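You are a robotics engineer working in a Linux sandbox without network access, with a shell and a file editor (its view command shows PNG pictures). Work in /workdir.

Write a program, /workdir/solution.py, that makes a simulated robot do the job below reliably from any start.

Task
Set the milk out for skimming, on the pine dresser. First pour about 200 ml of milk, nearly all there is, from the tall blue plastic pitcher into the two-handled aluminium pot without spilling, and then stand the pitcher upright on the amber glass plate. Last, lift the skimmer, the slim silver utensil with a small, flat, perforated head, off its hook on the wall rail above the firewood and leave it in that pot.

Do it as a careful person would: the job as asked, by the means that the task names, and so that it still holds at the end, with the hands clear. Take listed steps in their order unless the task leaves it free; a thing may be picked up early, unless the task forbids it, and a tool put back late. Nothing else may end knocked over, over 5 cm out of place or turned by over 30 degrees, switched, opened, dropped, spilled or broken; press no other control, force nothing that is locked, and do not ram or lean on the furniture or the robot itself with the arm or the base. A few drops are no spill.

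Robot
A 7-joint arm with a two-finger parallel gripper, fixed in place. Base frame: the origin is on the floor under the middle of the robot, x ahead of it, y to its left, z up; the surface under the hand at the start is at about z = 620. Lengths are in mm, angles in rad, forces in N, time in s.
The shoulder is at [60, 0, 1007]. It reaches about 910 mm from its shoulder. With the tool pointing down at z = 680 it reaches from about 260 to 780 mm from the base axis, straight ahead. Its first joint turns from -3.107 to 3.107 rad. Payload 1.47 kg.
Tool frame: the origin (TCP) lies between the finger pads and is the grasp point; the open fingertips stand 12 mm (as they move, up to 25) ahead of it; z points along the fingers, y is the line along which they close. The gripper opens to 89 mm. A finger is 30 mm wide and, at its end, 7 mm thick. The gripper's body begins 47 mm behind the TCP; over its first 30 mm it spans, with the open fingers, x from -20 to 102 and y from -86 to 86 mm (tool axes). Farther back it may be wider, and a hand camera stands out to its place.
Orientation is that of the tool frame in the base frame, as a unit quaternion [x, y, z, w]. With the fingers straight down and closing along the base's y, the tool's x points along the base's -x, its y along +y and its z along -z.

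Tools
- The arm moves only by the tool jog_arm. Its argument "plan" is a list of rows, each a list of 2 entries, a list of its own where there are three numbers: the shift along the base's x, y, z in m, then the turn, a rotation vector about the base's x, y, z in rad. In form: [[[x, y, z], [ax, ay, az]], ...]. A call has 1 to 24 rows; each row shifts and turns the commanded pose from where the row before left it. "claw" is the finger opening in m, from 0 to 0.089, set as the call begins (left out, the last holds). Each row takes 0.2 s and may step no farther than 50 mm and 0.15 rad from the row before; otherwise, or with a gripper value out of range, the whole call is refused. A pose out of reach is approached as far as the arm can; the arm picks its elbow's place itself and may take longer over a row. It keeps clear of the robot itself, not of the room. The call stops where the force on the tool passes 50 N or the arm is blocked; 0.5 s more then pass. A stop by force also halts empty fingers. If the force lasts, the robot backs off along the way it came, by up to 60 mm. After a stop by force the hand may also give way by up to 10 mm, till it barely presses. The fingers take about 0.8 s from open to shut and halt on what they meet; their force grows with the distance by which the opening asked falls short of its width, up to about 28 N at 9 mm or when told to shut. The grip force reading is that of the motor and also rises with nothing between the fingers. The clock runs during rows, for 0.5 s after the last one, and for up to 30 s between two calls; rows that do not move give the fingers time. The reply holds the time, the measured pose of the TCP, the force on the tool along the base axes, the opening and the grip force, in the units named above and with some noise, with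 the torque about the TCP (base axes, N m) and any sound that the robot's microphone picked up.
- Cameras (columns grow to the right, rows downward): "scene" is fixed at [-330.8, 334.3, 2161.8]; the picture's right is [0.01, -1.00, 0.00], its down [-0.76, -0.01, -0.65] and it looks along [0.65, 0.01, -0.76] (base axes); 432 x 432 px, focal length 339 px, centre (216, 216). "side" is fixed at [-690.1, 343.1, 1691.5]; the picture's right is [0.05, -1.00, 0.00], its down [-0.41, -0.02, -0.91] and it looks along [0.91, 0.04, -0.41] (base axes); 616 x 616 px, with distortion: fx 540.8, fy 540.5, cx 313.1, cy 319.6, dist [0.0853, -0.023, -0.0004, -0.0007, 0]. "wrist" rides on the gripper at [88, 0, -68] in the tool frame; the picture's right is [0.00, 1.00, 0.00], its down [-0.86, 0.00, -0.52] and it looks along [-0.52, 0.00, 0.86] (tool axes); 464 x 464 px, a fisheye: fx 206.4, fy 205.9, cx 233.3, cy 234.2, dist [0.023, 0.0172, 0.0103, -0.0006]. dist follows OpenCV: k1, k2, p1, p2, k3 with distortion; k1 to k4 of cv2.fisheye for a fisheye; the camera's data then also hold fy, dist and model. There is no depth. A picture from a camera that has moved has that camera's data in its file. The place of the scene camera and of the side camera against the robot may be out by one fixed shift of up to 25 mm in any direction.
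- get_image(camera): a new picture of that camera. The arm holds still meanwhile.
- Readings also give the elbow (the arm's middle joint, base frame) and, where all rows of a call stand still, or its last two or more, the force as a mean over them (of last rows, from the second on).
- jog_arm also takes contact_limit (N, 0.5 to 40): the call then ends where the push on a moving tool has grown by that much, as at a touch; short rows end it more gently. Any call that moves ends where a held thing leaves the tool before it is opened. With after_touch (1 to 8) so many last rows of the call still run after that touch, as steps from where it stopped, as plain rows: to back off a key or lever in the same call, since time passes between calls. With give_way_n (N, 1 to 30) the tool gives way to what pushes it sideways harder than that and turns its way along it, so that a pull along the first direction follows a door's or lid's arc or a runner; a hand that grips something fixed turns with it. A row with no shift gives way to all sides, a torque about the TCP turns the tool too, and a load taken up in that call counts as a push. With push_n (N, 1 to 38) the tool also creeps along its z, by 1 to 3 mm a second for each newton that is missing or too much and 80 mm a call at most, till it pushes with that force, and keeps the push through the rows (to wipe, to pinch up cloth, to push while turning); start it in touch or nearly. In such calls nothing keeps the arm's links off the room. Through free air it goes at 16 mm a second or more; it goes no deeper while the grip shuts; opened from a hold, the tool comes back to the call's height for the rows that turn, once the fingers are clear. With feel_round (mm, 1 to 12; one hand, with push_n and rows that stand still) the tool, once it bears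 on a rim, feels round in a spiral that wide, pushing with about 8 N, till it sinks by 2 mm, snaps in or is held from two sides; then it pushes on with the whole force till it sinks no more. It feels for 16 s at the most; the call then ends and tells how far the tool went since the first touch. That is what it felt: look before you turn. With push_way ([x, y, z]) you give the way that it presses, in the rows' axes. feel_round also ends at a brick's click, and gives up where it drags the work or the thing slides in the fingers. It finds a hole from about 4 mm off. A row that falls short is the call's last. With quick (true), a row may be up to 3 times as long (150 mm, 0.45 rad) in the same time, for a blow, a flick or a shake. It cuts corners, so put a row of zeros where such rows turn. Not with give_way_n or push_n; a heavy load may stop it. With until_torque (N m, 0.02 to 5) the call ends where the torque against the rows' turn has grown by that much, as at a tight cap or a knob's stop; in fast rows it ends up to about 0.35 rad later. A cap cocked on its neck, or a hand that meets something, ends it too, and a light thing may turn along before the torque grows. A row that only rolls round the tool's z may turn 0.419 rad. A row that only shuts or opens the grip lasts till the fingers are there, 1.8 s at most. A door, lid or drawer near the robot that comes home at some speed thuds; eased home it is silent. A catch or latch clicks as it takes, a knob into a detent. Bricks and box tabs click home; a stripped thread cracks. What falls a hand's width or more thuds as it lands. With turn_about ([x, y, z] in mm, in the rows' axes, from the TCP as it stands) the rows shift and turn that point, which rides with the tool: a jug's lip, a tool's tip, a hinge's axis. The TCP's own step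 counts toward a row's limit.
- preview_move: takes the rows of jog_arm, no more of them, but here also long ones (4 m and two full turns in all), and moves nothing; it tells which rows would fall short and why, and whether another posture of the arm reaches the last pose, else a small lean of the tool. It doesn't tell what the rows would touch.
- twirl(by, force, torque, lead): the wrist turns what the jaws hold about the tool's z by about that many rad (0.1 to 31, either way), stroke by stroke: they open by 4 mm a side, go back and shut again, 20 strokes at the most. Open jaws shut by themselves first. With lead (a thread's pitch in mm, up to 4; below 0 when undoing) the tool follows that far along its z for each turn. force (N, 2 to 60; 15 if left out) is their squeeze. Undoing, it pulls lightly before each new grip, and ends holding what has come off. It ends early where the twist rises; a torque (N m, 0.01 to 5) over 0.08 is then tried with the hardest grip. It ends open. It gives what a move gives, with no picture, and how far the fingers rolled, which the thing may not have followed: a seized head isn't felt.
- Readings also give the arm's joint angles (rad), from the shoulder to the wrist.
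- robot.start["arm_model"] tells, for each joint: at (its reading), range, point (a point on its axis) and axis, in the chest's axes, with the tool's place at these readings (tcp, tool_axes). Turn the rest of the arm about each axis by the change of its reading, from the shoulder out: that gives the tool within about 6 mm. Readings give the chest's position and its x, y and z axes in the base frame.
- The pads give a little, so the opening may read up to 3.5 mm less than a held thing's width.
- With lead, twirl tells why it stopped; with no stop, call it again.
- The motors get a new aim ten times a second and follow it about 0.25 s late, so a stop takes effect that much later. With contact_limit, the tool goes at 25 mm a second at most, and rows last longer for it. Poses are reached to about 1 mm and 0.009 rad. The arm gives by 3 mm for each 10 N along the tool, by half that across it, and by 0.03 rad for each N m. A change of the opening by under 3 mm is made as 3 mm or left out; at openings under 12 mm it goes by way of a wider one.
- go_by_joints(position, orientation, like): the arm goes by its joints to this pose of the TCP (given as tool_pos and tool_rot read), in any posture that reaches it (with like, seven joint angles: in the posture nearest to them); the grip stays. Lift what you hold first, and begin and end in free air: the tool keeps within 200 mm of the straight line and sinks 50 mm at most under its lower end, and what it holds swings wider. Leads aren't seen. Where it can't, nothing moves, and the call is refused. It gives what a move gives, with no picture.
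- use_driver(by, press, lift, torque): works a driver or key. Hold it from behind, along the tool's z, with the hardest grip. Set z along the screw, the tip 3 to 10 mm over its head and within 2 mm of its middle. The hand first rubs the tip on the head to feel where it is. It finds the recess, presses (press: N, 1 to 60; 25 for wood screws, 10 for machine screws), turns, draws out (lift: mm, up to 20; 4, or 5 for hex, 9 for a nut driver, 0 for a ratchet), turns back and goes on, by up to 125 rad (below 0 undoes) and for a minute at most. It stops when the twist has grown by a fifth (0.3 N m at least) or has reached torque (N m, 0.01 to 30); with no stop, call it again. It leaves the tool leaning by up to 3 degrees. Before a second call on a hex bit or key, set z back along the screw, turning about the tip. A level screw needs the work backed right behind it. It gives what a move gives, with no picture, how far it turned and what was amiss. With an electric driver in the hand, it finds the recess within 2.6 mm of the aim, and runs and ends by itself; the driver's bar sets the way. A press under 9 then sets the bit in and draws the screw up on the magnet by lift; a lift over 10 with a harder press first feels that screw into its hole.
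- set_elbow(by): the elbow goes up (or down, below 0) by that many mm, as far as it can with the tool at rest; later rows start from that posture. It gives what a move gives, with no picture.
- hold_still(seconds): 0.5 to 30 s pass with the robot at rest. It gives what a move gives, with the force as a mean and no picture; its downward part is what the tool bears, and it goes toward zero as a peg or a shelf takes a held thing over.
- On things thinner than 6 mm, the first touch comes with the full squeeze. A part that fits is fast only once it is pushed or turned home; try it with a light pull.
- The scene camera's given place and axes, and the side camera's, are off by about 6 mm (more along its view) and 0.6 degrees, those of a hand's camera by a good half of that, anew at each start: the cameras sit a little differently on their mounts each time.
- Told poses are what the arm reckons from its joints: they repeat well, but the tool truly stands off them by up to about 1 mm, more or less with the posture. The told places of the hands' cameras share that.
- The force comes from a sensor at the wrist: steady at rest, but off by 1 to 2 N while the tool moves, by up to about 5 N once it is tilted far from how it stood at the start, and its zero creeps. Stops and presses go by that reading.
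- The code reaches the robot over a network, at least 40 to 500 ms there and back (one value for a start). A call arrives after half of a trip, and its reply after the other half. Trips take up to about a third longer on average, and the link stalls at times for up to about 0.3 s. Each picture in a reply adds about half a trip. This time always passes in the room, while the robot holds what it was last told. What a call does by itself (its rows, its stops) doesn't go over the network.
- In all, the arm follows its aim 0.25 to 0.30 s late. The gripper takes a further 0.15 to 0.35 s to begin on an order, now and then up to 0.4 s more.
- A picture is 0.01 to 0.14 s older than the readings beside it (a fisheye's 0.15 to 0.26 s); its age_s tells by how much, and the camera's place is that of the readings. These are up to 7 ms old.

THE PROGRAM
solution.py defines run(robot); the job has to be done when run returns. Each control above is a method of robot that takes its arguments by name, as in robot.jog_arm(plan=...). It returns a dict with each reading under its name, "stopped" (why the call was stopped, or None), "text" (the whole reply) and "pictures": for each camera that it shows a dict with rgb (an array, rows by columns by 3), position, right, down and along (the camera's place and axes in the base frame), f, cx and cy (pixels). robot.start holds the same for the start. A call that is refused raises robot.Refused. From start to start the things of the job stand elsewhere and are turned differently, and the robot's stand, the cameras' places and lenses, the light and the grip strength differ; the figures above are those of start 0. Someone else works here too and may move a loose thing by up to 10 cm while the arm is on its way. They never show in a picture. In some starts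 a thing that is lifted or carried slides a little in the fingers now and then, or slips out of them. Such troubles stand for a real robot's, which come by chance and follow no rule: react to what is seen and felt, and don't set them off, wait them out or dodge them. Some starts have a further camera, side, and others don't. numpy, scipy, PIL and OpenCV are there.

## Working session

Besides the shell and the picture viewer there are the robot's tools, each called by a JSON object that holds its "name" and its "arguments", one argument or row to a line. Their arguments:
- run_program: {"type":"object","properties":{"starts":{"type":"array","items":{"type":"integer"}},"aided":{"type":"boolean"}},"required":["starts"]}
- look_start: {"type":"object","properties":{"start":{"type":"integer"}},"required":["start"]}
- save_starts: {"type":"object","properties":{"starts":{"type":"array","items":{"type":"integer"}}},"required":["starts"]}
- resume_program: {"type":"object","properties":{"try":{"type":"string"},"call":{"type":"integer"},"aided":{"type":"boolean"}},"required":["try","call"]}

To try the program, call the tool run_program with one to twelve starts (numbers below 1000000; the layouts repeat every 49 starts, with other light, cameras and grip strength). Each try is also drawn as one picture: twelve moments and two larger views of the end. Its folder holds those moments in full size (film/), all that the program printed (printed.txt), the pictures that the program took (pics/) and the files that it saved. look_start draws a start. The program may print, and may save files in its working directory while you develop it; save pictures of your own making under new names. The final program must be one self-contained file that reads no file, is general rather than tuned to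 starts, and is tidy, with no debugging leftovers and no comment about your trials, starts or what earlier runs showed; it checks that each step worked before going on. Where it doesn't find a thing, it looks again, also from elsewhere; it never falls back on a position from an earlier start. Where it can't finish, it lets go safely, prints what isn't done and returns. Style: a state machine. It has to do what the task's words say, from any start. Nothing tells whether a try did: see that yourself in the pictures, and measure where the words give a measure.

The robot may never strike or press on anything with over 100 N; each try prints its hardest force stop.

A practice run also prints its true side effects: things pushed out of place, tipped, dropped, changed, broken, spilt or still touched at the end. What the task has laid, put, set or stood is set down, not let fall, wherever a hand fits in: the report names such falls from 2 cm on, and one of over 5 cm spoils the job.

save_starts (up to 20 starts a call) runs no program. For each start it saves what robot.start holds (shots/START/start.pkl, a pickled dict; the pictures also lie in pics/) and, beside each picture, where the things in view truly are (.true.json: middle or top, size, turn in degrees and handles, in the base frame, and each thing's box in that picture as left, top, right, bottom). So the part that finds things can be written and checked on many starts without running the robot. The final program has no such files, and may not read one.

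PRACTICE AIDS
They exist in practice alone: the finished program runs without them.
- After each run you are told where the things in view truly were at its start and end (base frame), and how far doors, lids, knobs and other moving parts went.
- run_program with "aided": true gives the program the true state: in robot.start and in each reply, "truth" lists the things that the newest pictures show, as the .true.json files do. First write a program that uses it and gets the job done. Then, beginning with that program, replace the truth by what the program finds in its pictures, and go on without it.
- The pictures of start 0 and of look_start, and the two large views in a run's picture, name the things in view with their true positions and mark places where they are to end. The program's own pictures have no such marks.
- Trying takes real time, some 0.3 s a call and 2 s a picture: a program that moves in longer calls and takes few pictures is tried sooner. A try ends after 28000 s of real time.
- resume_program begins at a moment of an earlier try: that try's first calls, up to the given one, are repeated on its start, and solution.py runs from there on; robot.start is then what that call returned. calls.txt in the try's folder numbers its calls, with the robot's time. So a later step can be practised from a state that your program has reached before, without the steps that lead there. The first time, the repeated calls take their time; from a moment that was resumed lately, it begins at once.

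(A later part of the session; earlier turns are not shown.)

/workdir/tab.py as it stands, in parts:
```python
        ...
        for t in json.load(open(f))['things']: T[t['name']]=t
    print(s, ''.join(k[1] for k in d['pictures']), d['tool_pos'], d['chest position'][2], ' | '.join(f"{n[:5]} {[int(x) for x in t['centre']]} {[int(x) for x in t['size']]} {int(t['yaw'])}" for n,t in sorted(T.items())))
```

```bash
cd /workdir; mkdir -p v; cat > mont.py <<'E'
import pickle,sys,numpy as np,cv2
def mont(imgs,cols,labels=None):
    h=max(i.shape[0] for i in imgs);w=max(i.shape[1] for i in imgs)
    rows=(len(imgs)+cols-1)//cols
    M=np.zeros((rows*h,cols*w,3),np.uint8)
    for k,i in enumerate(imgs):
        i=np.ascontiguousarray(i)
        if i.ndim==2: i=np.dstack([i]*3)
        if labels: cv2.putText(i,str(labels[k]),(4,16),0,0.55,(255,255,0),2)
        M[k//cols*h:k//cols*h+i.shape[0],k%cols*w:k%cols*w+i.shape[1]]=i
    return M
def save(p,im): cv2.imwrite(p,im[...,::-1] if im.ndim==3 else im)
def load(s): return pickle.load(open(f'/workdir/shots/{s}/start.pkl','rb'))
if __name__=='__main__':
    cam=sys.argv[1]; ss=[int(x) for x in sys.argv[3:]]
    save(f'v/m_{cam}.png',mont([load(s)['pictures'][cam]['rgb'].copy() for s in ss],int(sys.argv[2]),ss))
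E
python3 mont.py scene 4 1 2 8 10 13 14 22 27 36 42 48 31; python3 mont.py side 3 1 8 13 22 27 42; python3 mont.py wrist 4 1 2 8 10 13 14 22 27 36 42 48 31
python3 - <<'E'
from mont import *
for s in range(60):
    d=load(s)
    print(s,[ (k,v['rgb'].shape[0],v['f'],v['position'].round().tolist(),v['along'].round(2).tolist(),v.get('model')) for k,v in d['pictures'].items() if k!='wrist'], d['pictures']['wrist']['rgb'].shape[0], d['pictures']['wrist']['f'], d['pictures']['wrist'].get('model'), d['tool_rot'])
E
```

```text
0 [('scene', 432, 338.9, [-331.0, 334.0, 2162.0], [0.65, 0.01, -0.76], None), ('side', 616, 540.8, [-690.0, 343.0, 1692.0], [0.91, 0.04, -0.41], 'radial')] 464 206.4 fisheye [-0.001, 1.0, 0.001, 0.0]
1 [('scene', 432, 570.1, [-539.0, 1365.0, 2282.0], [0.55, -0.63, -0.54], None), ('side', 616, 648.4, [-93.0, 1425.0, 1722.0], [0.43, -0.83, -0.36], 'radial')] 464 206.4 fisheye [0.0, 1.0, 0.001, 0.0]
2 [('scene', 432, 353.7, [-277.0, 700.0, 1837.0], [0.69, -0.5, -0.53], None), ('side', 616, 588.0, [318.0, 1435.0, 1841.0], [0.1, -0.89, -0.45], 'radial')] 464 206.4 fisheye [0.0, 1.0, 0.002, -0.001]
3 [('scene', 432, 352.1, [-176.0, 441.0, 2212.0], [0.55, -0.31, -0.78], None), ('side', 616, 553.3, [-256.0, 1014.0, 1538.0], [0.66, -0.68, -0.31], 'radial')] 464 206.4 fisheye [0.0, 1.0, 0.001, 0.0]
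4 [('scene', 432, 317.1, [46.0, 844.0, 1970.0], [0.4, -0.65, -0.65], None), ('side', 616, 718.7, [-640.0, 899.0, 1839.0], [0.75, -0.54, -0.39], 'radial')] 464 206.4 fisheye [0.0, 1.0, 0.0, 0.0]
5 [('scene', 432, 305.4, [44.0, 997.0, 1868.0], [0.43, -0.68, -0.6], None), ('side', 616, 593.9, [500.0, 1516.0, 1790.0], [-0.06, -0.9, -0.43], 'radial')] 464 206.4 fisheye [0.0, 1.0, 0.0, -0.001]
6 [('scene', 432, 419.3, [-36.0, 1214.0, 2178.0], [0.38, -0.69, -0.62], None), ('side', 616, 547.1, [-378.0, 814.0, 1668.0], [0.75, -0.53, -0.39], 'radial')] 464 206.4 fisheye [0.002, 1.0, 0.001, 0.002]
7 [('scene', 432, 375.5, [-344.0, 439.0, 2083.0], [0.68, -0.3, -0.67], None), ('side', 616, 522.5, [-200.0, 1025.0, 1622.0], [0.61, -0.7, -0.38], 'radial')] 464 206.4 fisheye [0.0, 1.0, 0.0, 0.0]
8 [('scene', 432, 311.7, [49.0, 710.0, 2104.0], [0.4, -0.56, -0.73], None), ('side', 616, 635.8, [-95.0, 1319.0, 1800.0], [0.42, -0.81, -0.41], 'radial')] 464 206.4 fisheye [0.0, 1.0, -0.001, 0.0]
9 [('scene', 432, 337.0, [54.0, 211.0, 2300.0], [0.39, -0.23, -0.89], None), ('side', 616, 559.7, [-418.0, 617.0, 1675.0], [0.8, -0.47, -0.38], 'radial')] 464 206.4 fisheye [0.0, 1.0, 0.0, -0.001]
10 [('scene', 432, 327.0, [116.0, 204.0, 2309.0], [0.34, -0.26, -0.9], None), ('side', 616, 509.7, [1.0, 981.0, 1520.0], [0.45, -0.83, -0.32], 'radial')] 464 206.4 fisheye [0.0, 1.0, 0.0, 0.0]
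11 [('scene', 432, 286.4, [202.0, 418.0, 2308.0], [0.24, -0.37, -0.9], None), ('side', 616, 597.2, [241.0, 1378.0, 1839.0], [0.11, -0.89, -0.45], 'radial')] 464 206.4 fisheye [-0.003, 1.0, 0.001, 0.001]
12 [('scene', 432, 437.1, [-820.0, 665.0, 2103.0], [0.79, -0.2, -0.57], None), ('side', 616, 546.8, [-692.0, 120.0, 1700.0], [0.89, 0.2, -0.41], 'radial')] 464 206.4 fisheye [0.0, 1.0, 0.0, 0.0]
13 [('scene', 432, 458.6, [382.0, 940.0, 2177.0], [0.05, -0.8, -0.6], None), ('side', 616, 450.3, [948.0, 664.0, 1664.0], [-0.42, -0.78, -0.45], 'radial')] 464 206.4 fisheye [0.002, 1.0, -0.001, -0.001]
14 [('scene', 432, 325.4, [78.0, 211.0, 2310.0], [0.36, -0.24, -0.9], None), ('side', 616, 545.1, [-280.0, 775.0, 1678.0], [0.69, -0.61, -0.39], 'radial')] 464 206.4 fisheye [0.0, 1.0, 0.0, 0.0]
15 [('scene', 432, 312.4, [-31.0, 795.0, 2070.0], [0.46, -0.54, -0.71], None), ('side', 616, 454.5, [209.0, 1191.0, 1584.0], [0.24, -0.88, -0.4], 'radial')] 464 206.4 fisheye [0.0, 1.0, -0.001, 0.0]
16 [('scene', 432, 322.4, [77.0, 329.0, 2305.0], [0.36, -0.31, -0.88], None), ('side', 616, 516.3, [-17.0, 1028.0, 1540.0], [0.45, -0.83, -0.34], 'radial')] 464 206.4 fisheye [0.003, 1.0, 0.001, 0.0]
17 [('scene', 432, 312.1, [-479.0, 627.0, 1968.0], [0.73, -0.21, -0.65], None), ('side', 616, 479.5, [-533.0, 974.0, 1486.0], [0.77, -0.55, -0.33], 'radial')] 464 206.4 fisheye [0.001, 1.0, 0.001, 0.0]
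18 [('scene', 432, 322.7, [-147.0, 526.0, 2114.0], [0.53, -0.43, -0.73], None), ('side', 616, 713.0, [-733.0, 758.0, 1844.0], [0.79, -0.46, -0.4], 'radial')] 464 206.4 fisheye [-0.003, 1.0, 0.0, 0.0]
19 [('scene', 432, 302.2, [108.0, 819.0, 2078.0], [0.35, -0.59, -0.73], None), ('side', 616, 630.4, [-76.0, 1380.0, 1797.0], [0.39, -0.82, -0.41], 'radial')] 464 206.4 fisheye [0.0, 1.0, 0.0, 0.0]
20 [('scene', 432, 347.6, [511.0, 690.0, 1868.0], [-0.02, -0.83, -0.55], None), ('side', 616, 784.9, [387.0, 1183.0, 1551.0], [0.08, -0.97, -0.22], 'radial')] 464 206.4 fisheye [0.0, 1.0, 0.0, 0.0]
21 [('scene', 432, 338.7, [23.0, 6.0, 2284.0], [0.43, -0.07, -0.9], None), ('side', 616, 497.7, [-128.0, 943.0, 1552.0], [0.56, -0.75, -0.35], 'radial')] 464 206.4 fisheye [0.002, 1.0, 0.0, 0.0]
22 [('scene', 432, 365.3, [154.0, 224.0, 2301.0], [0.21, -0.43, -0.88], None), ('side', 616, 467.8, [749.0, 846.0, 1685.0], [-0.21, -0.87, -0.45], 'radial')] 464 206.4 fisheye [0.001, 1.0, -0.001, 0.0]
23 [('scene', 432, 357.7, [50.0, 128.0, 2293.0], [0.42, -0.2, -0.89], None), ('side', 616, 501.7, [-107.0, 876.0, 1688.0], [0.57, -0.7, -0.43], 'radial')] 464 206.4 fisheye [0.0, 1.0, 0.0, 0.0]
24 [('scene', 432, 349.5, [379.0, 685.0, 1937.0], [0.07, -0.8, -0.6], None), ('side', 616, 441.2, [965.0, 668.0, 1668.0], [-0.42, -0.78, -0.46], 'radial')] 464 206.4 fisheye [-0.001, 1.0, 0.001, 0.001]
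25 [('scene', 432, 335.8, [-155.0, 359.0, 2143.0], [0.56, -0.34, -0.76], None), ('side', 616, 497.4, [66.0, 1037.0, 1520.0], [0.4, -0.85, -0.34], 'radial')] 464 206.4 fisheye [0.0, 1.0, 0.0, 0.0]
26 [('scene', 432, 311.6, [428.0, 467.0, 2174.0], [-0.01, -0.62, -0.78], None), ('side', 616, 640.7, [710.0, 1089.0, 1876.0], [-0.16, -0.88, -0.44], 'radial')] 464 206.4 fisheye [0.0, 1.0, 0.0, 0.0]
27 [('scene', 432, 301.1, [-228.0, 779.0, 2123.0], [0.45, -0.46, -0.77], None), ('side', 616, 472.8, [-654.0, 679.0, 1691.0], [0.84, -0.3, -0.45], 'radial')] 464 206.4 fisheye [0.0, 1.0, 0.001, 0.0]
28 [('scene', 432, 297.8, [549.0, 474.0, 2079.0], [-0.1, -0.66, -0.74], None), ('side', 616, 505.1, [686.0, 761.0, 1538.0], [-0.17, -0.93, -0.34], 'radial')] 464 206.4 fisheye [0.001, 1.0, 0.0, 0.001]
29 [('scene', 432, 354.3, [-168.0, 682.0, 2000.0], [0.57, -0.52, -0.63], None), ('side', 616, 585.1, [-320.0, 878.0, 1456.0], [0.73, -0.64, -0.24], 'radial')] 464 206.4 fisheye [-0.001, 1.0, -0.003, 0.0]
30 [('scene', 432, 340.0, [33.0, 182.0, 2307.0], [0.4, -0.22, -0.89], None), ('side', 616, 469.4, [70.0, 976.0, 1733.0], [0.4, -0.78, -0.48], 'radial')] 464 206.4 fisheye [0.0, 1.0, 0.0, 0.0]
31 [('scene', 432, 373.6, [-52.0, 642.0, 1827.0], [0.4, -0.78, -0.48], None), ('side', 616, 523.1, [483.0, 824.0, 1660.0], [0.01, -0.92, -0.4], 'radial')] 464 206.4 fisheye [0.001, 1.0, 0.0, 0.0]
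32 [('scene', 432, 336.8, [-96.0, 818.0, 1889.0], [0.52, -0.63, -0.57], None), ('side', 616, 801.0, [-297.0, 1599.0, 2016.0], [0.43, -0.8, -0.42], 'radial')] 464 206.4 fisheye [0.0, 1.0, 0.0, 0.0]
33 [('scene', 432, 302.0, [182.0, 952.0, 1906.0], [0.24, -0.75, -0.62], None), ('side', 616, 544.7, [-475.0, 610.0, 1687.0], [0.8, -0.45, -0.4], 'radial')] 464 206.4 fisheye [0.0, 1.0, 0.001, 0.0]
34 [('scene', 432, 286.8, [364.0, 184.0, 2307.0], [-0.03, -0.43, -0.9], None), ('side', 616, 494.0, [970.0, 689.0, 1486.0], [-0.48, -0.82, -0.32], 'radial')] 464 206.4 fisheye [0.0, 1.0, 0.0, 0.001]
35 [('scene', 432, 427.2, [-856.0, 753.0, 2037.0], [0.8, -0.26, -0.54], None), ('side', 616, 551.1, [-701.0, 159.0, 1725.0], [0.89, 0.17, -0.42], 'radial')] 464 206.4 fisheye [0.001, 1.0, 0.001, 0.0]
36 [('scene', 432, 298.2, [568.0, 471.0, 2144.0], [-0.11, -0.63, -0.77], None), ('side', 616, 447.8, [958.0, 657.0, 1616.0], [-0.49, -0.76, -0.43], 'radial')] 464 206.4 fisheye [0.0, 1.0, 0.001, 0.0]
37 [('scene', 432, 347.7, [455.0, 719.0, 1815.0], [0.0, -0.85, -0.52], None), ('side', 616, 827.9, [1091.0, 1360.0, 1882.0], [-0.32, -0.87, -0.36], 'radial')] 464 206.4 fisheye [0.001, 1.0, 0.0, 0.0]
38 [('scene', 432, 319.9, [-36.0, 652.0, 2132.0], [0.46, -0.48, -0.75], None), ('side', 616, 656.1, [-325.0, 1228.0, 1829.0], [0.56, -0.72, -0.41], 'radial')] 464 206.4 fisheye [0.0, 1.0, 0.0, 0.0]
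39 [('scene', 432, 382.5, [-8.0, 583.0, 1969.0], [0.32, -0.75, -0.58], None), ('side', 616, 455.4, [875.0, 694.0, 1664.0], [-0.36, -0.82, -0.45], 'radial')] 464 206.4 fisheye [0.0, 1.0, 0.001, 0.0]
40 [('scene', 432, 320.8, [-72.0, 506.0, 2115.0], [0.49, -0.45, -0.74], None), ('side', 616, 472.0, [44.0, 963.0, 1654.0], [0.43, -0.79, -0.43], 'radial')] 464 206.4 fisheye [0.0, 1.0, 0.0, 0.0]
41 [('scene', 432, 406.3, [-141.0, 1063.0, 2285.0], [0.43, -0.59, -0.69], None), ('side', 616, 501.9, [-104.0, 1068.0, 1616.0], [0.55, -0.74, -0.39], 'radial')] 464 206.4 fisheye [0.0, 1.0, 0.002, 0.0]
42 [('scene', 432, 437.3, [-277.0, 787.0, 2320.0], [0.52, -0.5, -0.69], None), ('side', 616, 535.1, [-331.0, 728.0, 1708.0], [0.71, -0.56, -0.42], 'radial')] 464 206.4 fisheye [0.001, 1.0, 0.0, 0.0]
43 [('scene', 432, 340.4, [-191.0, 390.0, 2146.0], [0.57, -0.34, -0.75], None), ('side', 616, 695.4, [-506.0, 1026.0, 1827.0], [0.67, -0.63, -0.4], 'radial')] 464 206.4 fisheye [0.0, 1.0, 0.0, 0.0]
44 [('scene', 432, 305.4, [61.0, 536.0, 2179.0], [0.38, -0.47, -0.8], None), ('side', 616, 483.6, [-50.0, 920.0, 1686.0], [0.49, -0.75, -0.44], 'radial')] 464 206.4 fisheye [-0.001, 1.0, 0.0, 0.0]
45 [('scene', 432, 314.0, [-29.0, 708.0, 2063.0], [0.46, -0.54, -0.7], None), ('side', 616, 469.8, [226.0, 1122.0, 1527.0], [0.2, -0.91, -0.36], 'radial')] 464 206.4 fisheye [0.0, 1.0, 0.0, 0.0]
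46 [('scene', 432, 352.2, [214.0, 178.0, 2309.0], [0.13, -0.46, -0.88], None), ('side', 616, 747.8, [68.0, 1182.0, 1516.0], [0.27, -0.95, -0.19], 'radial')] 464 206.4 fisheye [0.0, 1.0, 0.0, 0.0]
47 [('scene', 432, 333.0, [572.0, 590.0, 1972.0], [-0.1, -0.77, -0.64], None), ('side', 616, 631.8, [1174.0, 903.0, 1674.0], [-0.5, -0.79, -0.35], 'radial')] 464 206.4 fisheye [0.0, 1.0, 0.0, 0.0]
48 [('scene', 432, 371.2, [-530.0, 213.0, 2016.0], [0.77, 0.12, -0.63], None), ('side', 616, 666.1, [1166.0, -293.0, 1590.0], [-0.8, 0.58, -0.16], 'radial')] 464 206.4 fisheye [-0.001, 1.0, 0.0, 0.0]
49 [('scene', 432, 481.6, [-863.0, 298.0, 2106.0], [0.83, 0.04, -0.55], None), ('side', 616, 465.9, [-577.0, 836.0, 1625.0], [0.82, -0.4, -0.42], 'radial')] 464 206.4 fisheye [0.0, 1.0, 0.001, -0.002]
50 [('scene', 432, 308.9, [64.0, 662.0, 2199.0], [0.39, -0.46, -0.8], None), ('side', 616, 554.5, [-384.0, 779.0, 1646.0], [0.77, -0.51, -0.37], 'radial')] 464 206.4 fisheye [-0.001, 1.0, 0.001, 0.0]
51 [('scene', 432, 306.3, [-6.0, 821.0, 1976.0], [0.47, -0.59, -0.66], None), ('side', 616, 839.7, [-683.0, 1463.0, 1782.0], [0.65, -0.7, -0.29], 'radial')] 464 206.4 fisheye [0.0, 1.0, 0.001, 0.001]
52 [('scene', 432, 377.8, [-476.0, 404.0, 1950.0], [0.79, -0.26, -0.56], None), ('side', 616, 531.4, [-212.0, 1030.0, 1591.0], [0.62, -0.7, -0.35], 'radial')] 464 206.4 fisheye [0.0, 1.0, 0.001, 0.0]
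53 [('scene', 432, 366.7, [-278.0, 742.0, 1815.0], [0.66, -0.56, -0.5], None), ('side', 616, 426.8, [380.0, 1098.0, 1651.0], [-0.03, -0.89, -0.46], 'radial')] 464 206.4 fisheye [0.001, 1.0, 0.0, 0.0]
54 [('scene', 432, 358.2, [-164.0, 369.0, 2177.0], [0.6, -0.25, -0.76], None), ('side', 616, 451.0, [298.0, 1215.0, 1540.0], [0.16, -0.91, -0.38], 'radial')] 464 206.4 fisheye [0.0, 1.0, 0.001, 0.001]
55 [('scene', 432, 311.6, [206.0, 1092.0, 1834.0], [0.26, -0.78, -0.57], None), ('side', 616, 707.8, [-381.0, 1294.0, 1696.0], [0.6, -0.73, -0.32], 'radial')] 464 206.4 fisheye [0.001, 1.0, -0.001, 0.0]
56 [('scene', 432, 301.8, [248.0, 1080.0, 1878.0], [0.15, -0.78, -0.6], None), ('side', 616, 571.7, [-496.0, 720.0, 1643.0], [0.82, -0.45, -0.36], 'radial')] 464 206.4 fisheye [-0.002, 1.0, 0.002, 0.001]
57 [('scene', 432, 456.6, [-421.0, 826.0, 2196.0], [0.6, -0.51, -0.61], None), ('side', 616, 479.5, [120.0, 1087.0, 1558.0], [0.34, -0.86, -0.37], 'radial')] 464 206.4 fisheye [0.0, 1.0, 0.0, 0.001]
58 [('scene', 432, 350.4, [152.0, -229.0, 2302.0], [0.33, 0.14, -0.93], None), ('side', 616, 468.6, [-3.0, 982.0, 1671.0], [0.43, -0.78, -0.44], 'radial')] 464 206.4 fisheye [0.0, 1.0, 0.0, 0.001]
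59 [('scene', 432, 299.7, [297.0, 786.0, 2030.0], [0.12, -0.7, -0.71], None), ('side', 616, 520.1, [-131.0, 888.0, 1605.0], [0.58, -0.73, -0.37], 'radial')] 464 206.4 fisheye [-0.001, 1.0, -0.001, 0.001]
```

View /workdir/v/m_scene.png

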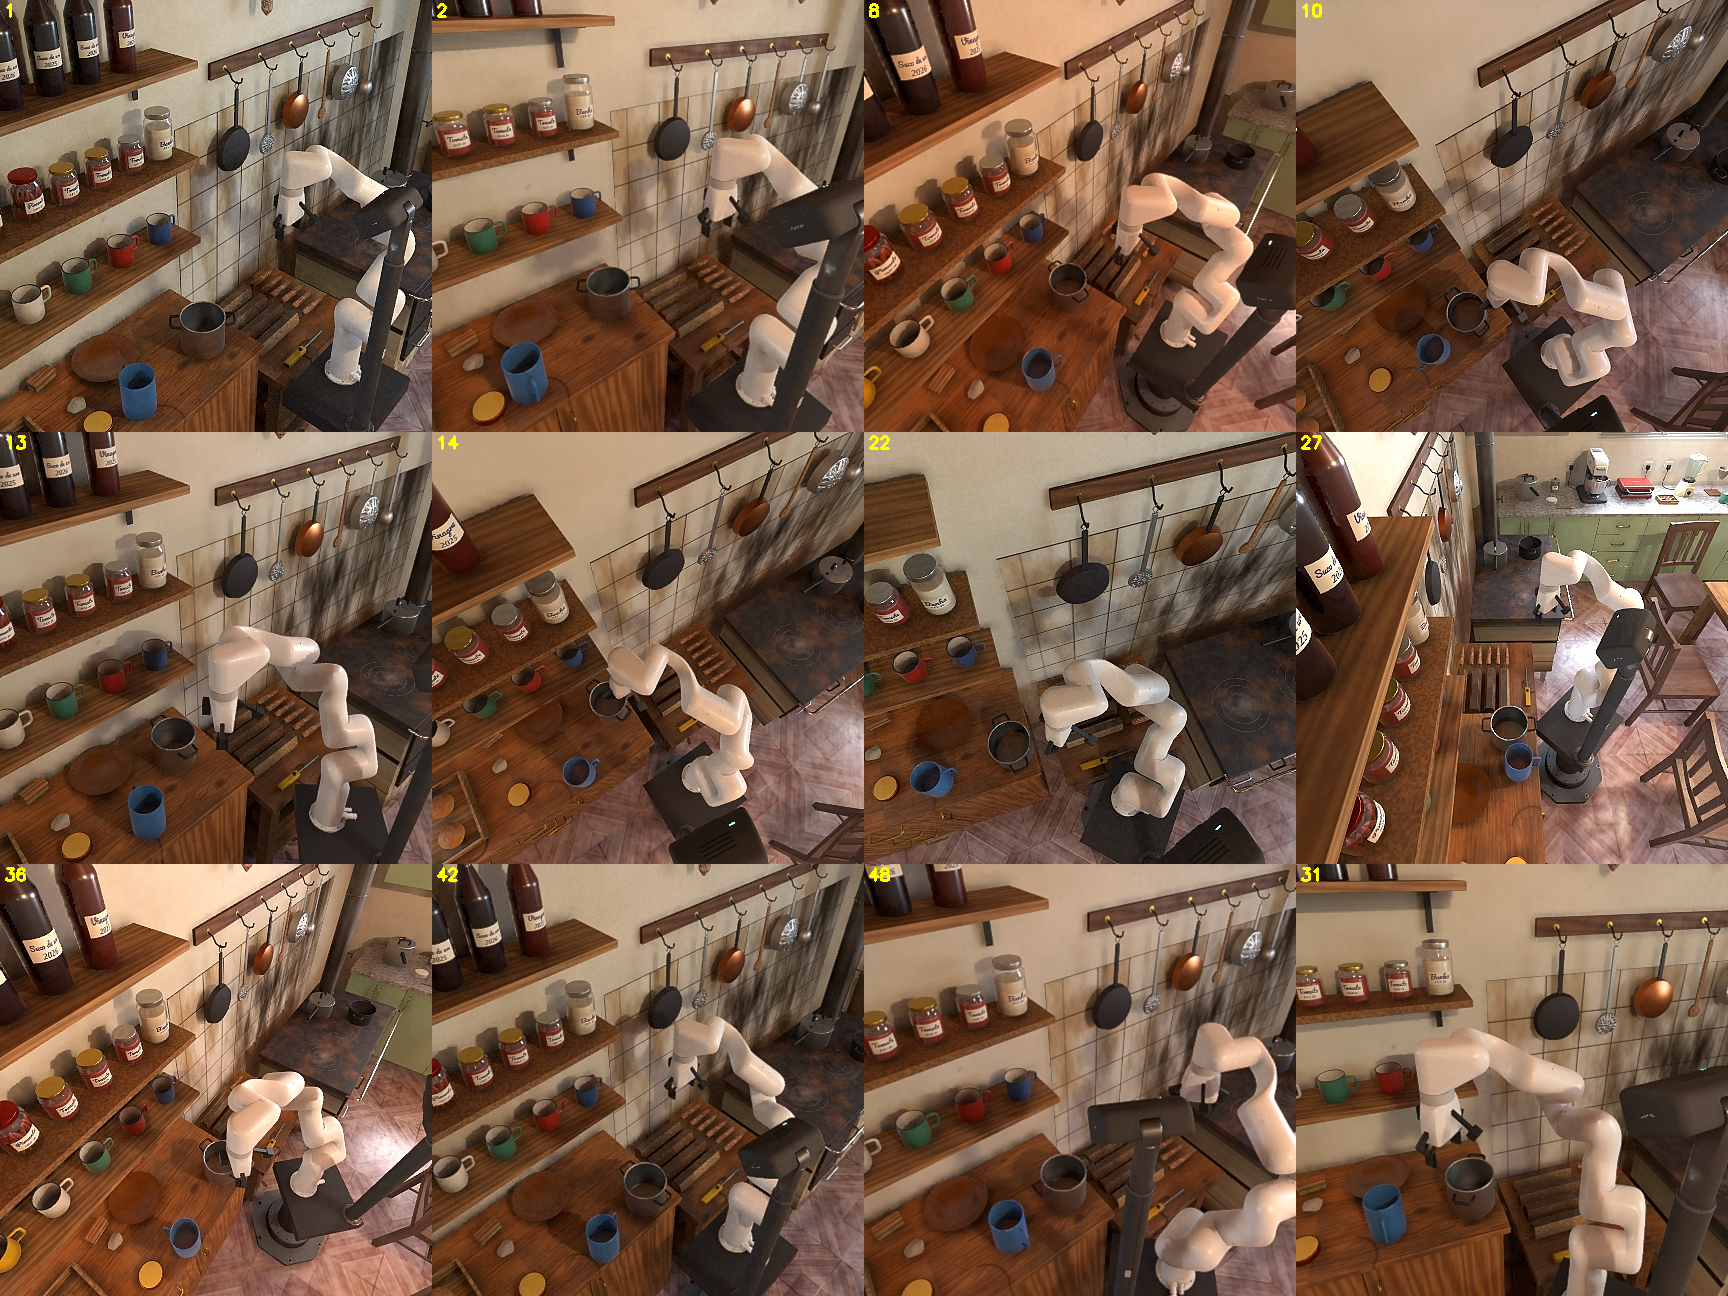

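View /workdir/v/m_side.png

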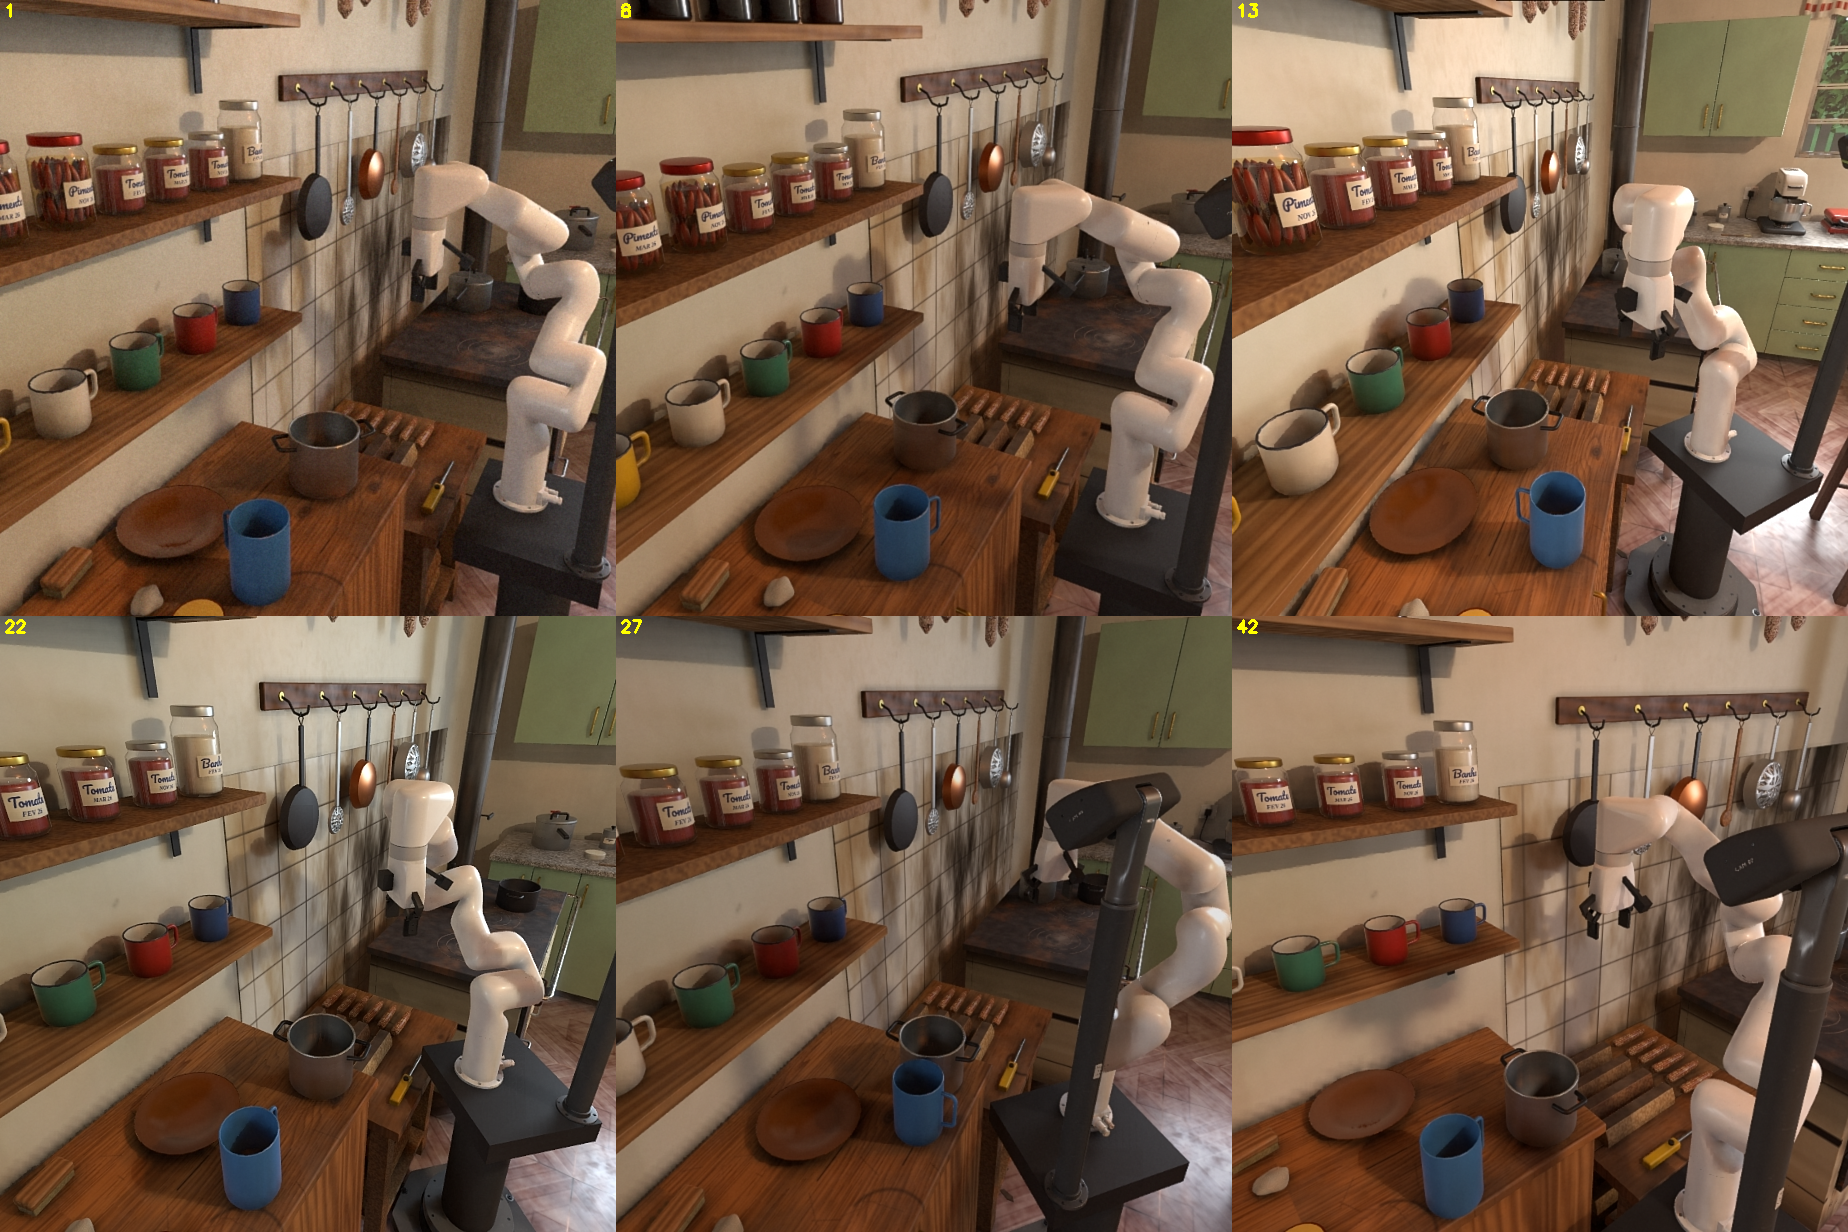

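View /workdir/v/m_wrist.png

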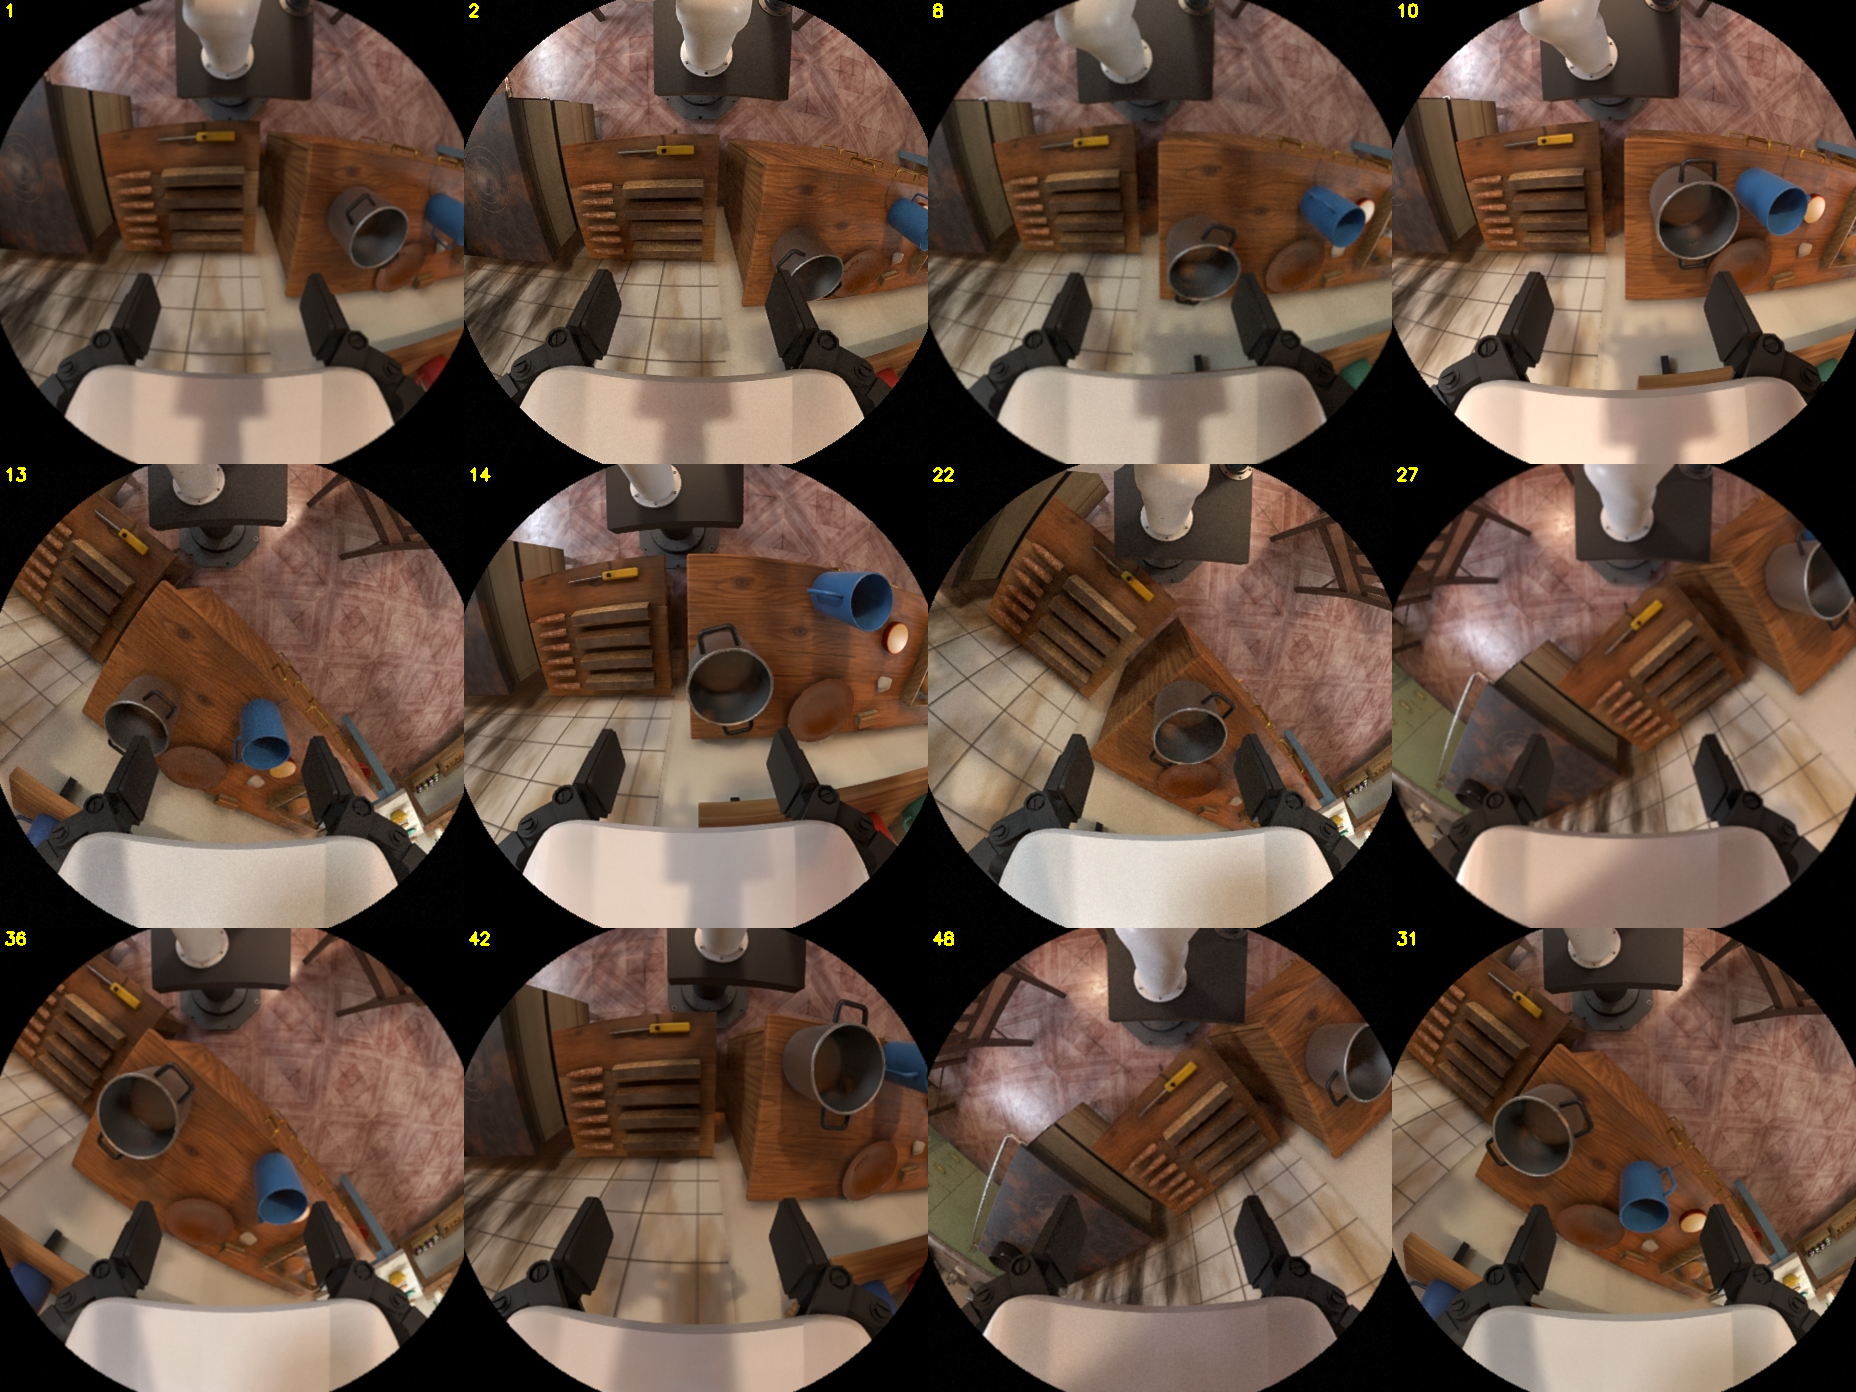

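```bash
cd /workdir; cat > tab2.py <<'E'
import pickle,json,glob,os,numpy as np
from mont import *
def truth(s):
    T={}
    for f in glob.glob(f'/workdir/shots/{s}/pics/*.true.json'):
        for t in json.load(open(f))['things']: T[t['name']]=t
    return T
def room(s):
    T=truth(s); k=T['skimmer']; a=np.radians(k['yaw']+90)
    R=np.array([[np.cos(a),-np.sin(a)],[np.sin(a),np.cos(a)]])
    return np.array(k['centre'][:2]),a,R
if __name__=='__main__':
  for s in range(49):
    T=truth(s);o,a,R=room(s)
    f=lambda p:(R.T@(np.array(p[:2])-o)).round().astype(int).tolist()
    w=lambda y:int((y-np.degrees(a)+180)%360-180)
    P=T['water pitcher'];B=T['milk boiler'];A=T['amber plate']
    sh=np.array([60,0])
    print(s,'rob',f([60,0]),int(-np.degrees(a)),'pit',f(P['centre']),w(P['yaw']),'pot',f(B['centre']),w(B['yaw']),'plate',f(A['centre']),w(A['yaw']),'r',[int(np.linalg.norm(np.array(t['centre'][:2])-sh)) for t in (P,B,A)], 'h-rel',int((P['yaw']-np.degrees(np.arctan2(P['centre'][1],P['centre'][0]-60))+180)%360-180))
E
python3 tab2.py
python3 - <<'E'
import sys; sys.path.insert(0,'/workdir')
from tab2 import *
ims=[];L=[]
for s in [1,8,13,22,27,42,2,10,14,36,31,48]:
    d=load(s); 
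    for t in json.load(open(f'shots/{s}/pics/000_side.true.json'))['things']:
        if t['name']=='water pitcher' and 'box' in t:
            b=t['box'];c=((b[0]+b[2])//2,(b[1]+b[3])//2)
            im=cv2.getRectSubPix(d['pictures']['side']['rgb'],(130,130),c)
            ims.append(cv2.resize(im,None,fx=3,fy=3,interpolation=cv2.INTER_CUBIC));L.append((s,t['yaw']))
save('v/a.png',mont(ims,4,L))
E
```

```text
0 rob [-633, 438] -45 pit [-250, 844] 11 pot [-199, 612] -7 plate [-36, 900] 90 r [558, 467, 755] h-rel -35
1 rob [-616, 330] 0 pit [-260, 970] -10 pot [-242, 651] 47 plate [-48, 920] -83 r [732, 492, 818] h-rel -70
2 rob [-666, 380] 0 pit [-327, 988] -179 pot [-178, 632] 58 plate [-77, 911] 98 r [696, 549, 793] h-rel 120
3 rob [-616, 330] 0 pit [-340, 946] -4 pot [-184, 686] -173 plate [-91, 927] 85 r [675, 559, 795] h-rel -69
4 rob [-616, 380] 0 pit [-320, 880] -84 pot [-167, 597] -151 plate [-108, 869] 85 r [581, 498, 705] h-rel -143
5 rob [-666, 280] 0 pit [-344, 913] 132 pot [-311, 652] -7 plate [-119, 872] -174 r [710, 514, 806] h-rel 68
6 rob [-616, 330] 0 pit [-323, 912] -162 pot [-219, 609] -180 plate [-54, 931] 89 r [651, 485, 822] h-rel 134
7 rob [-616, 330] 0 pit [-352, 928] 14 pot [-279, 612] 52 plate [-81, 924] -87 r [653, 439, 799] h-rel -52
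8 rob [-616, 430] 0 pit [-297, 912] -120 pot [-168, 604] -15 plate [-76, 935] 90 r [578, 480, 739] h-rel -176
9 rob [-616, 380] 0 pit [-281, 885] -95 pot [-304, 594] -94 plate [-76, 851] 166 r [606, 378, 716] h-rel -151
10 rob [-616, 430] 0 pit [-323, 834] 108 pot [-283, 639] 6 plate [-76, 848] 90 r [499, 393, 682] h-rel 53
11 rob [-616, 430] 0 pit [-333, 954] -152 pot [-213, 609] 169 plate [-122, 900] 90 r [595, 440, 681] h-rel 146
12 rob [-633, 438] -45 pit [-320, 863] 76 pot [-226, 606] 90 plate [-59, 873] -180 r [528, 440, 720] h-rel 22
13 rob [-633, 373] 45 pit [-304, 894] -5 pot [-161, 670] 177 plate [-39, 900] 90 r [616, 557, 794] h-rel -62
14 rob [-616, 430] 0 pit [-348, 809] -90 pot [-170, 587] -165 plate [-39, 879] -8 r [464, 472, 731] h-rel -144
15 rob [-616, 330] 0 pit [-303, 944] 106 pot [-204, 610] 82 plate [-76, 927] 90 r [689, 498, 804] h-rel 43
16 rob [-616, 430] 0 pit [-351, 839] 9 pot [-316, 598] 15 plate [-56, 900] 90 r [487, 343, 731] h-rel -48
17 rob [-633, 438] -45 pit [-223, 948] -98 pot [-261, 590] -20 plate [-39, 900] 90 r [654, 402, 752] h-rel -149
18 rob [-616, 430] 0 pit [-342, 918] -44 pot [-272, 639] 144 plate [-76, 897] 86 r [559, 402, 713] h-rel -104
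19 rob [-616, 330] 0 pit [-320, 883] 32 pot [-206, 620] 177 plate [-81, 869] -100 r [627, 502, 759] h-rel -29
20 rob [-633, 373] 45 pit [-254, 870] -147 pot [-223, 648] 17 plate [-36, 900] 90 r [625, 494, 796] h-rel 160
21 rob [-616, 380] 0 pit [-322, 903] 56 pot [-330, 615] 70 plate [-42, 830] -27 r [599, 370, 729] h-rel -4
22 rob [-583, 223] 45 pit [-315, 857] -86 pot [-290, 583] 9 plate [-105, 822] -175 r [688, 464, 766] h-rel -153
23 rob [-616, 430] 0 pit [-295, 790] 130 pot [-254, 585] -172 plate [-33, 871] -100 r [482, 393, 731] h-rel 81
24 rob [-633, 373] 45 pit [-310, 875] -115 pot [-236, 690] 2 plate [-41, 914] -171 r [596, 508, 801] h-rel -172
25 rob [-616, 430] 0 pit [-277, 962] -27 pot [-287, 717] -82 plate [-42, 880] 85 r [630, 436, 729] h-rel -84
26 rob [-633, 373] 45 pit [-320, 922] 64 pot [-228, 622] -112 plate [-111, 900] 90 r [632, 475, 742] h-rel 3
27 rob [-633, 438] -45 pit [-341, 764] -180 pot [-288, 622] 0 plate [-107, 849] 110 r [437, 390, 667] h-rel 131
28 rob [-633, 373] 45 pit [-306, 909] 5 pot [-275, 672] 88 plate [-55, 827] -10 r [627, 466, 735] h-rel -53
29 rob [-616, 380] 0 pit [-289, 865] 87 pot [-151, 633] -140 plate [-109, 900] 90 r [584, 529, 726] h-rel 30
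30 rob [-616, 430] 0 pit [-326, 875] 165 pot [-260, 630] 81 plate [-43, 900] 90 r [531, 408, 741] h-rel 108
31 rob [-633, 373] 45 pit [-318, 865] 179 pot [-276, 603] -25 plate [-65, 892] 77 r [584, 424, 769] h-rel 121
32 rob [-616, 430] 0 pit [-299, 846] 0 pot [-244, 609] -34 plate [-60, 907] 156 r [523, 412, 732] h-rel -52
33 rob [-616, 430] 0 pit [-344, 949] 57 pot [-311, 643] 75 plate [-72, 932] 175 r [585, 372, 740] h-rel -5
34 rob [-633, 373] 45 pit [-332, 951] 152 pot [-310, 687] -116 plate [-41, 820] -17 r [652, 451, 742] h-rel 89
35 rob [-633, 438] -45 pit [-331, 827] -178 pot [-269, 591] 22 plate [-78, 872] 18 r [492, 395, 704] h-rel 129
36 rob [-634, 423] 45 pit [-342, 950] 16 pot [-303, 629] -9 plate [-81, 933] 0 r [602, 390, 752] h-rel -45
37 rob [-633, 373] 45 pit [-305, 846] -138 pot [-178, 598] 177 plate [-66, 859] -9 r [576, 507, 747] h-rel 166
38 rob [-616, 330] 0 pit [-329, 884] -176 pot [-279, 661] 4 plate [-102, 873] -176 r [623, 472, 747] h-rel 121
39 rob [-634, 423] 45 pit [-299, 945] -19 pot [-162, 616] 32 plate [-76, 936] 90 r [620, 509, 757] h-rel -76
40 rob [-616, 430] 0 pit [-302, 879] -147 pot [-207, 600] 6 plate [-78, 863] 174 r [547, 442, 690] h-rel 157
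41 rob [-616, 330] 0 pit [-309, 959] 104 pot [-296, 610] 97 plate [-54, 933] 169 r [699, 425, 824] h-rel 40
42 rob [-616, 430] 0 pit [-355, 834] -71 pot [-319, 619] 1 plate [-44, 895] 177 r [480, 352, 737] h-rel -128
43 rob [-616, 430] 0 pit [-347, 875] -63 pot [-300, 632] 29 plate [-37, 900] 90 r [519, 375, 745] h-rel -121
44 rob [-616, 430] 0 pit [-328, 869] 62 pot [-269, 583] 168 plate [-76, 854] 90 r [525, 379, 686] h-rel 5
45 rob [-616, 430] 0 pit [-339, 900] -145 pot [-156, 625] 142 plate [-40, 918] 103 r [545, 499, 754] h-rel 155
46 rob [-633, 373] 45 pit [-299, 899] 136 pot [-190, 650] -13 plate [-93, 887] -93 r [623, 522, 745] h-rel 78
47 rob [-633, 373] 45 pit [-259, 829] 94 pot [-226, 613] 90 plate [-76, 863] 90 r [589, 472, 742] h-rel 43
48 rob [-633, 438] -45 pit [-296, 832] -164 pot [-245, 608] 91 plate [-56, 930] 77 r [518, 423, 758] h-rel 146
```

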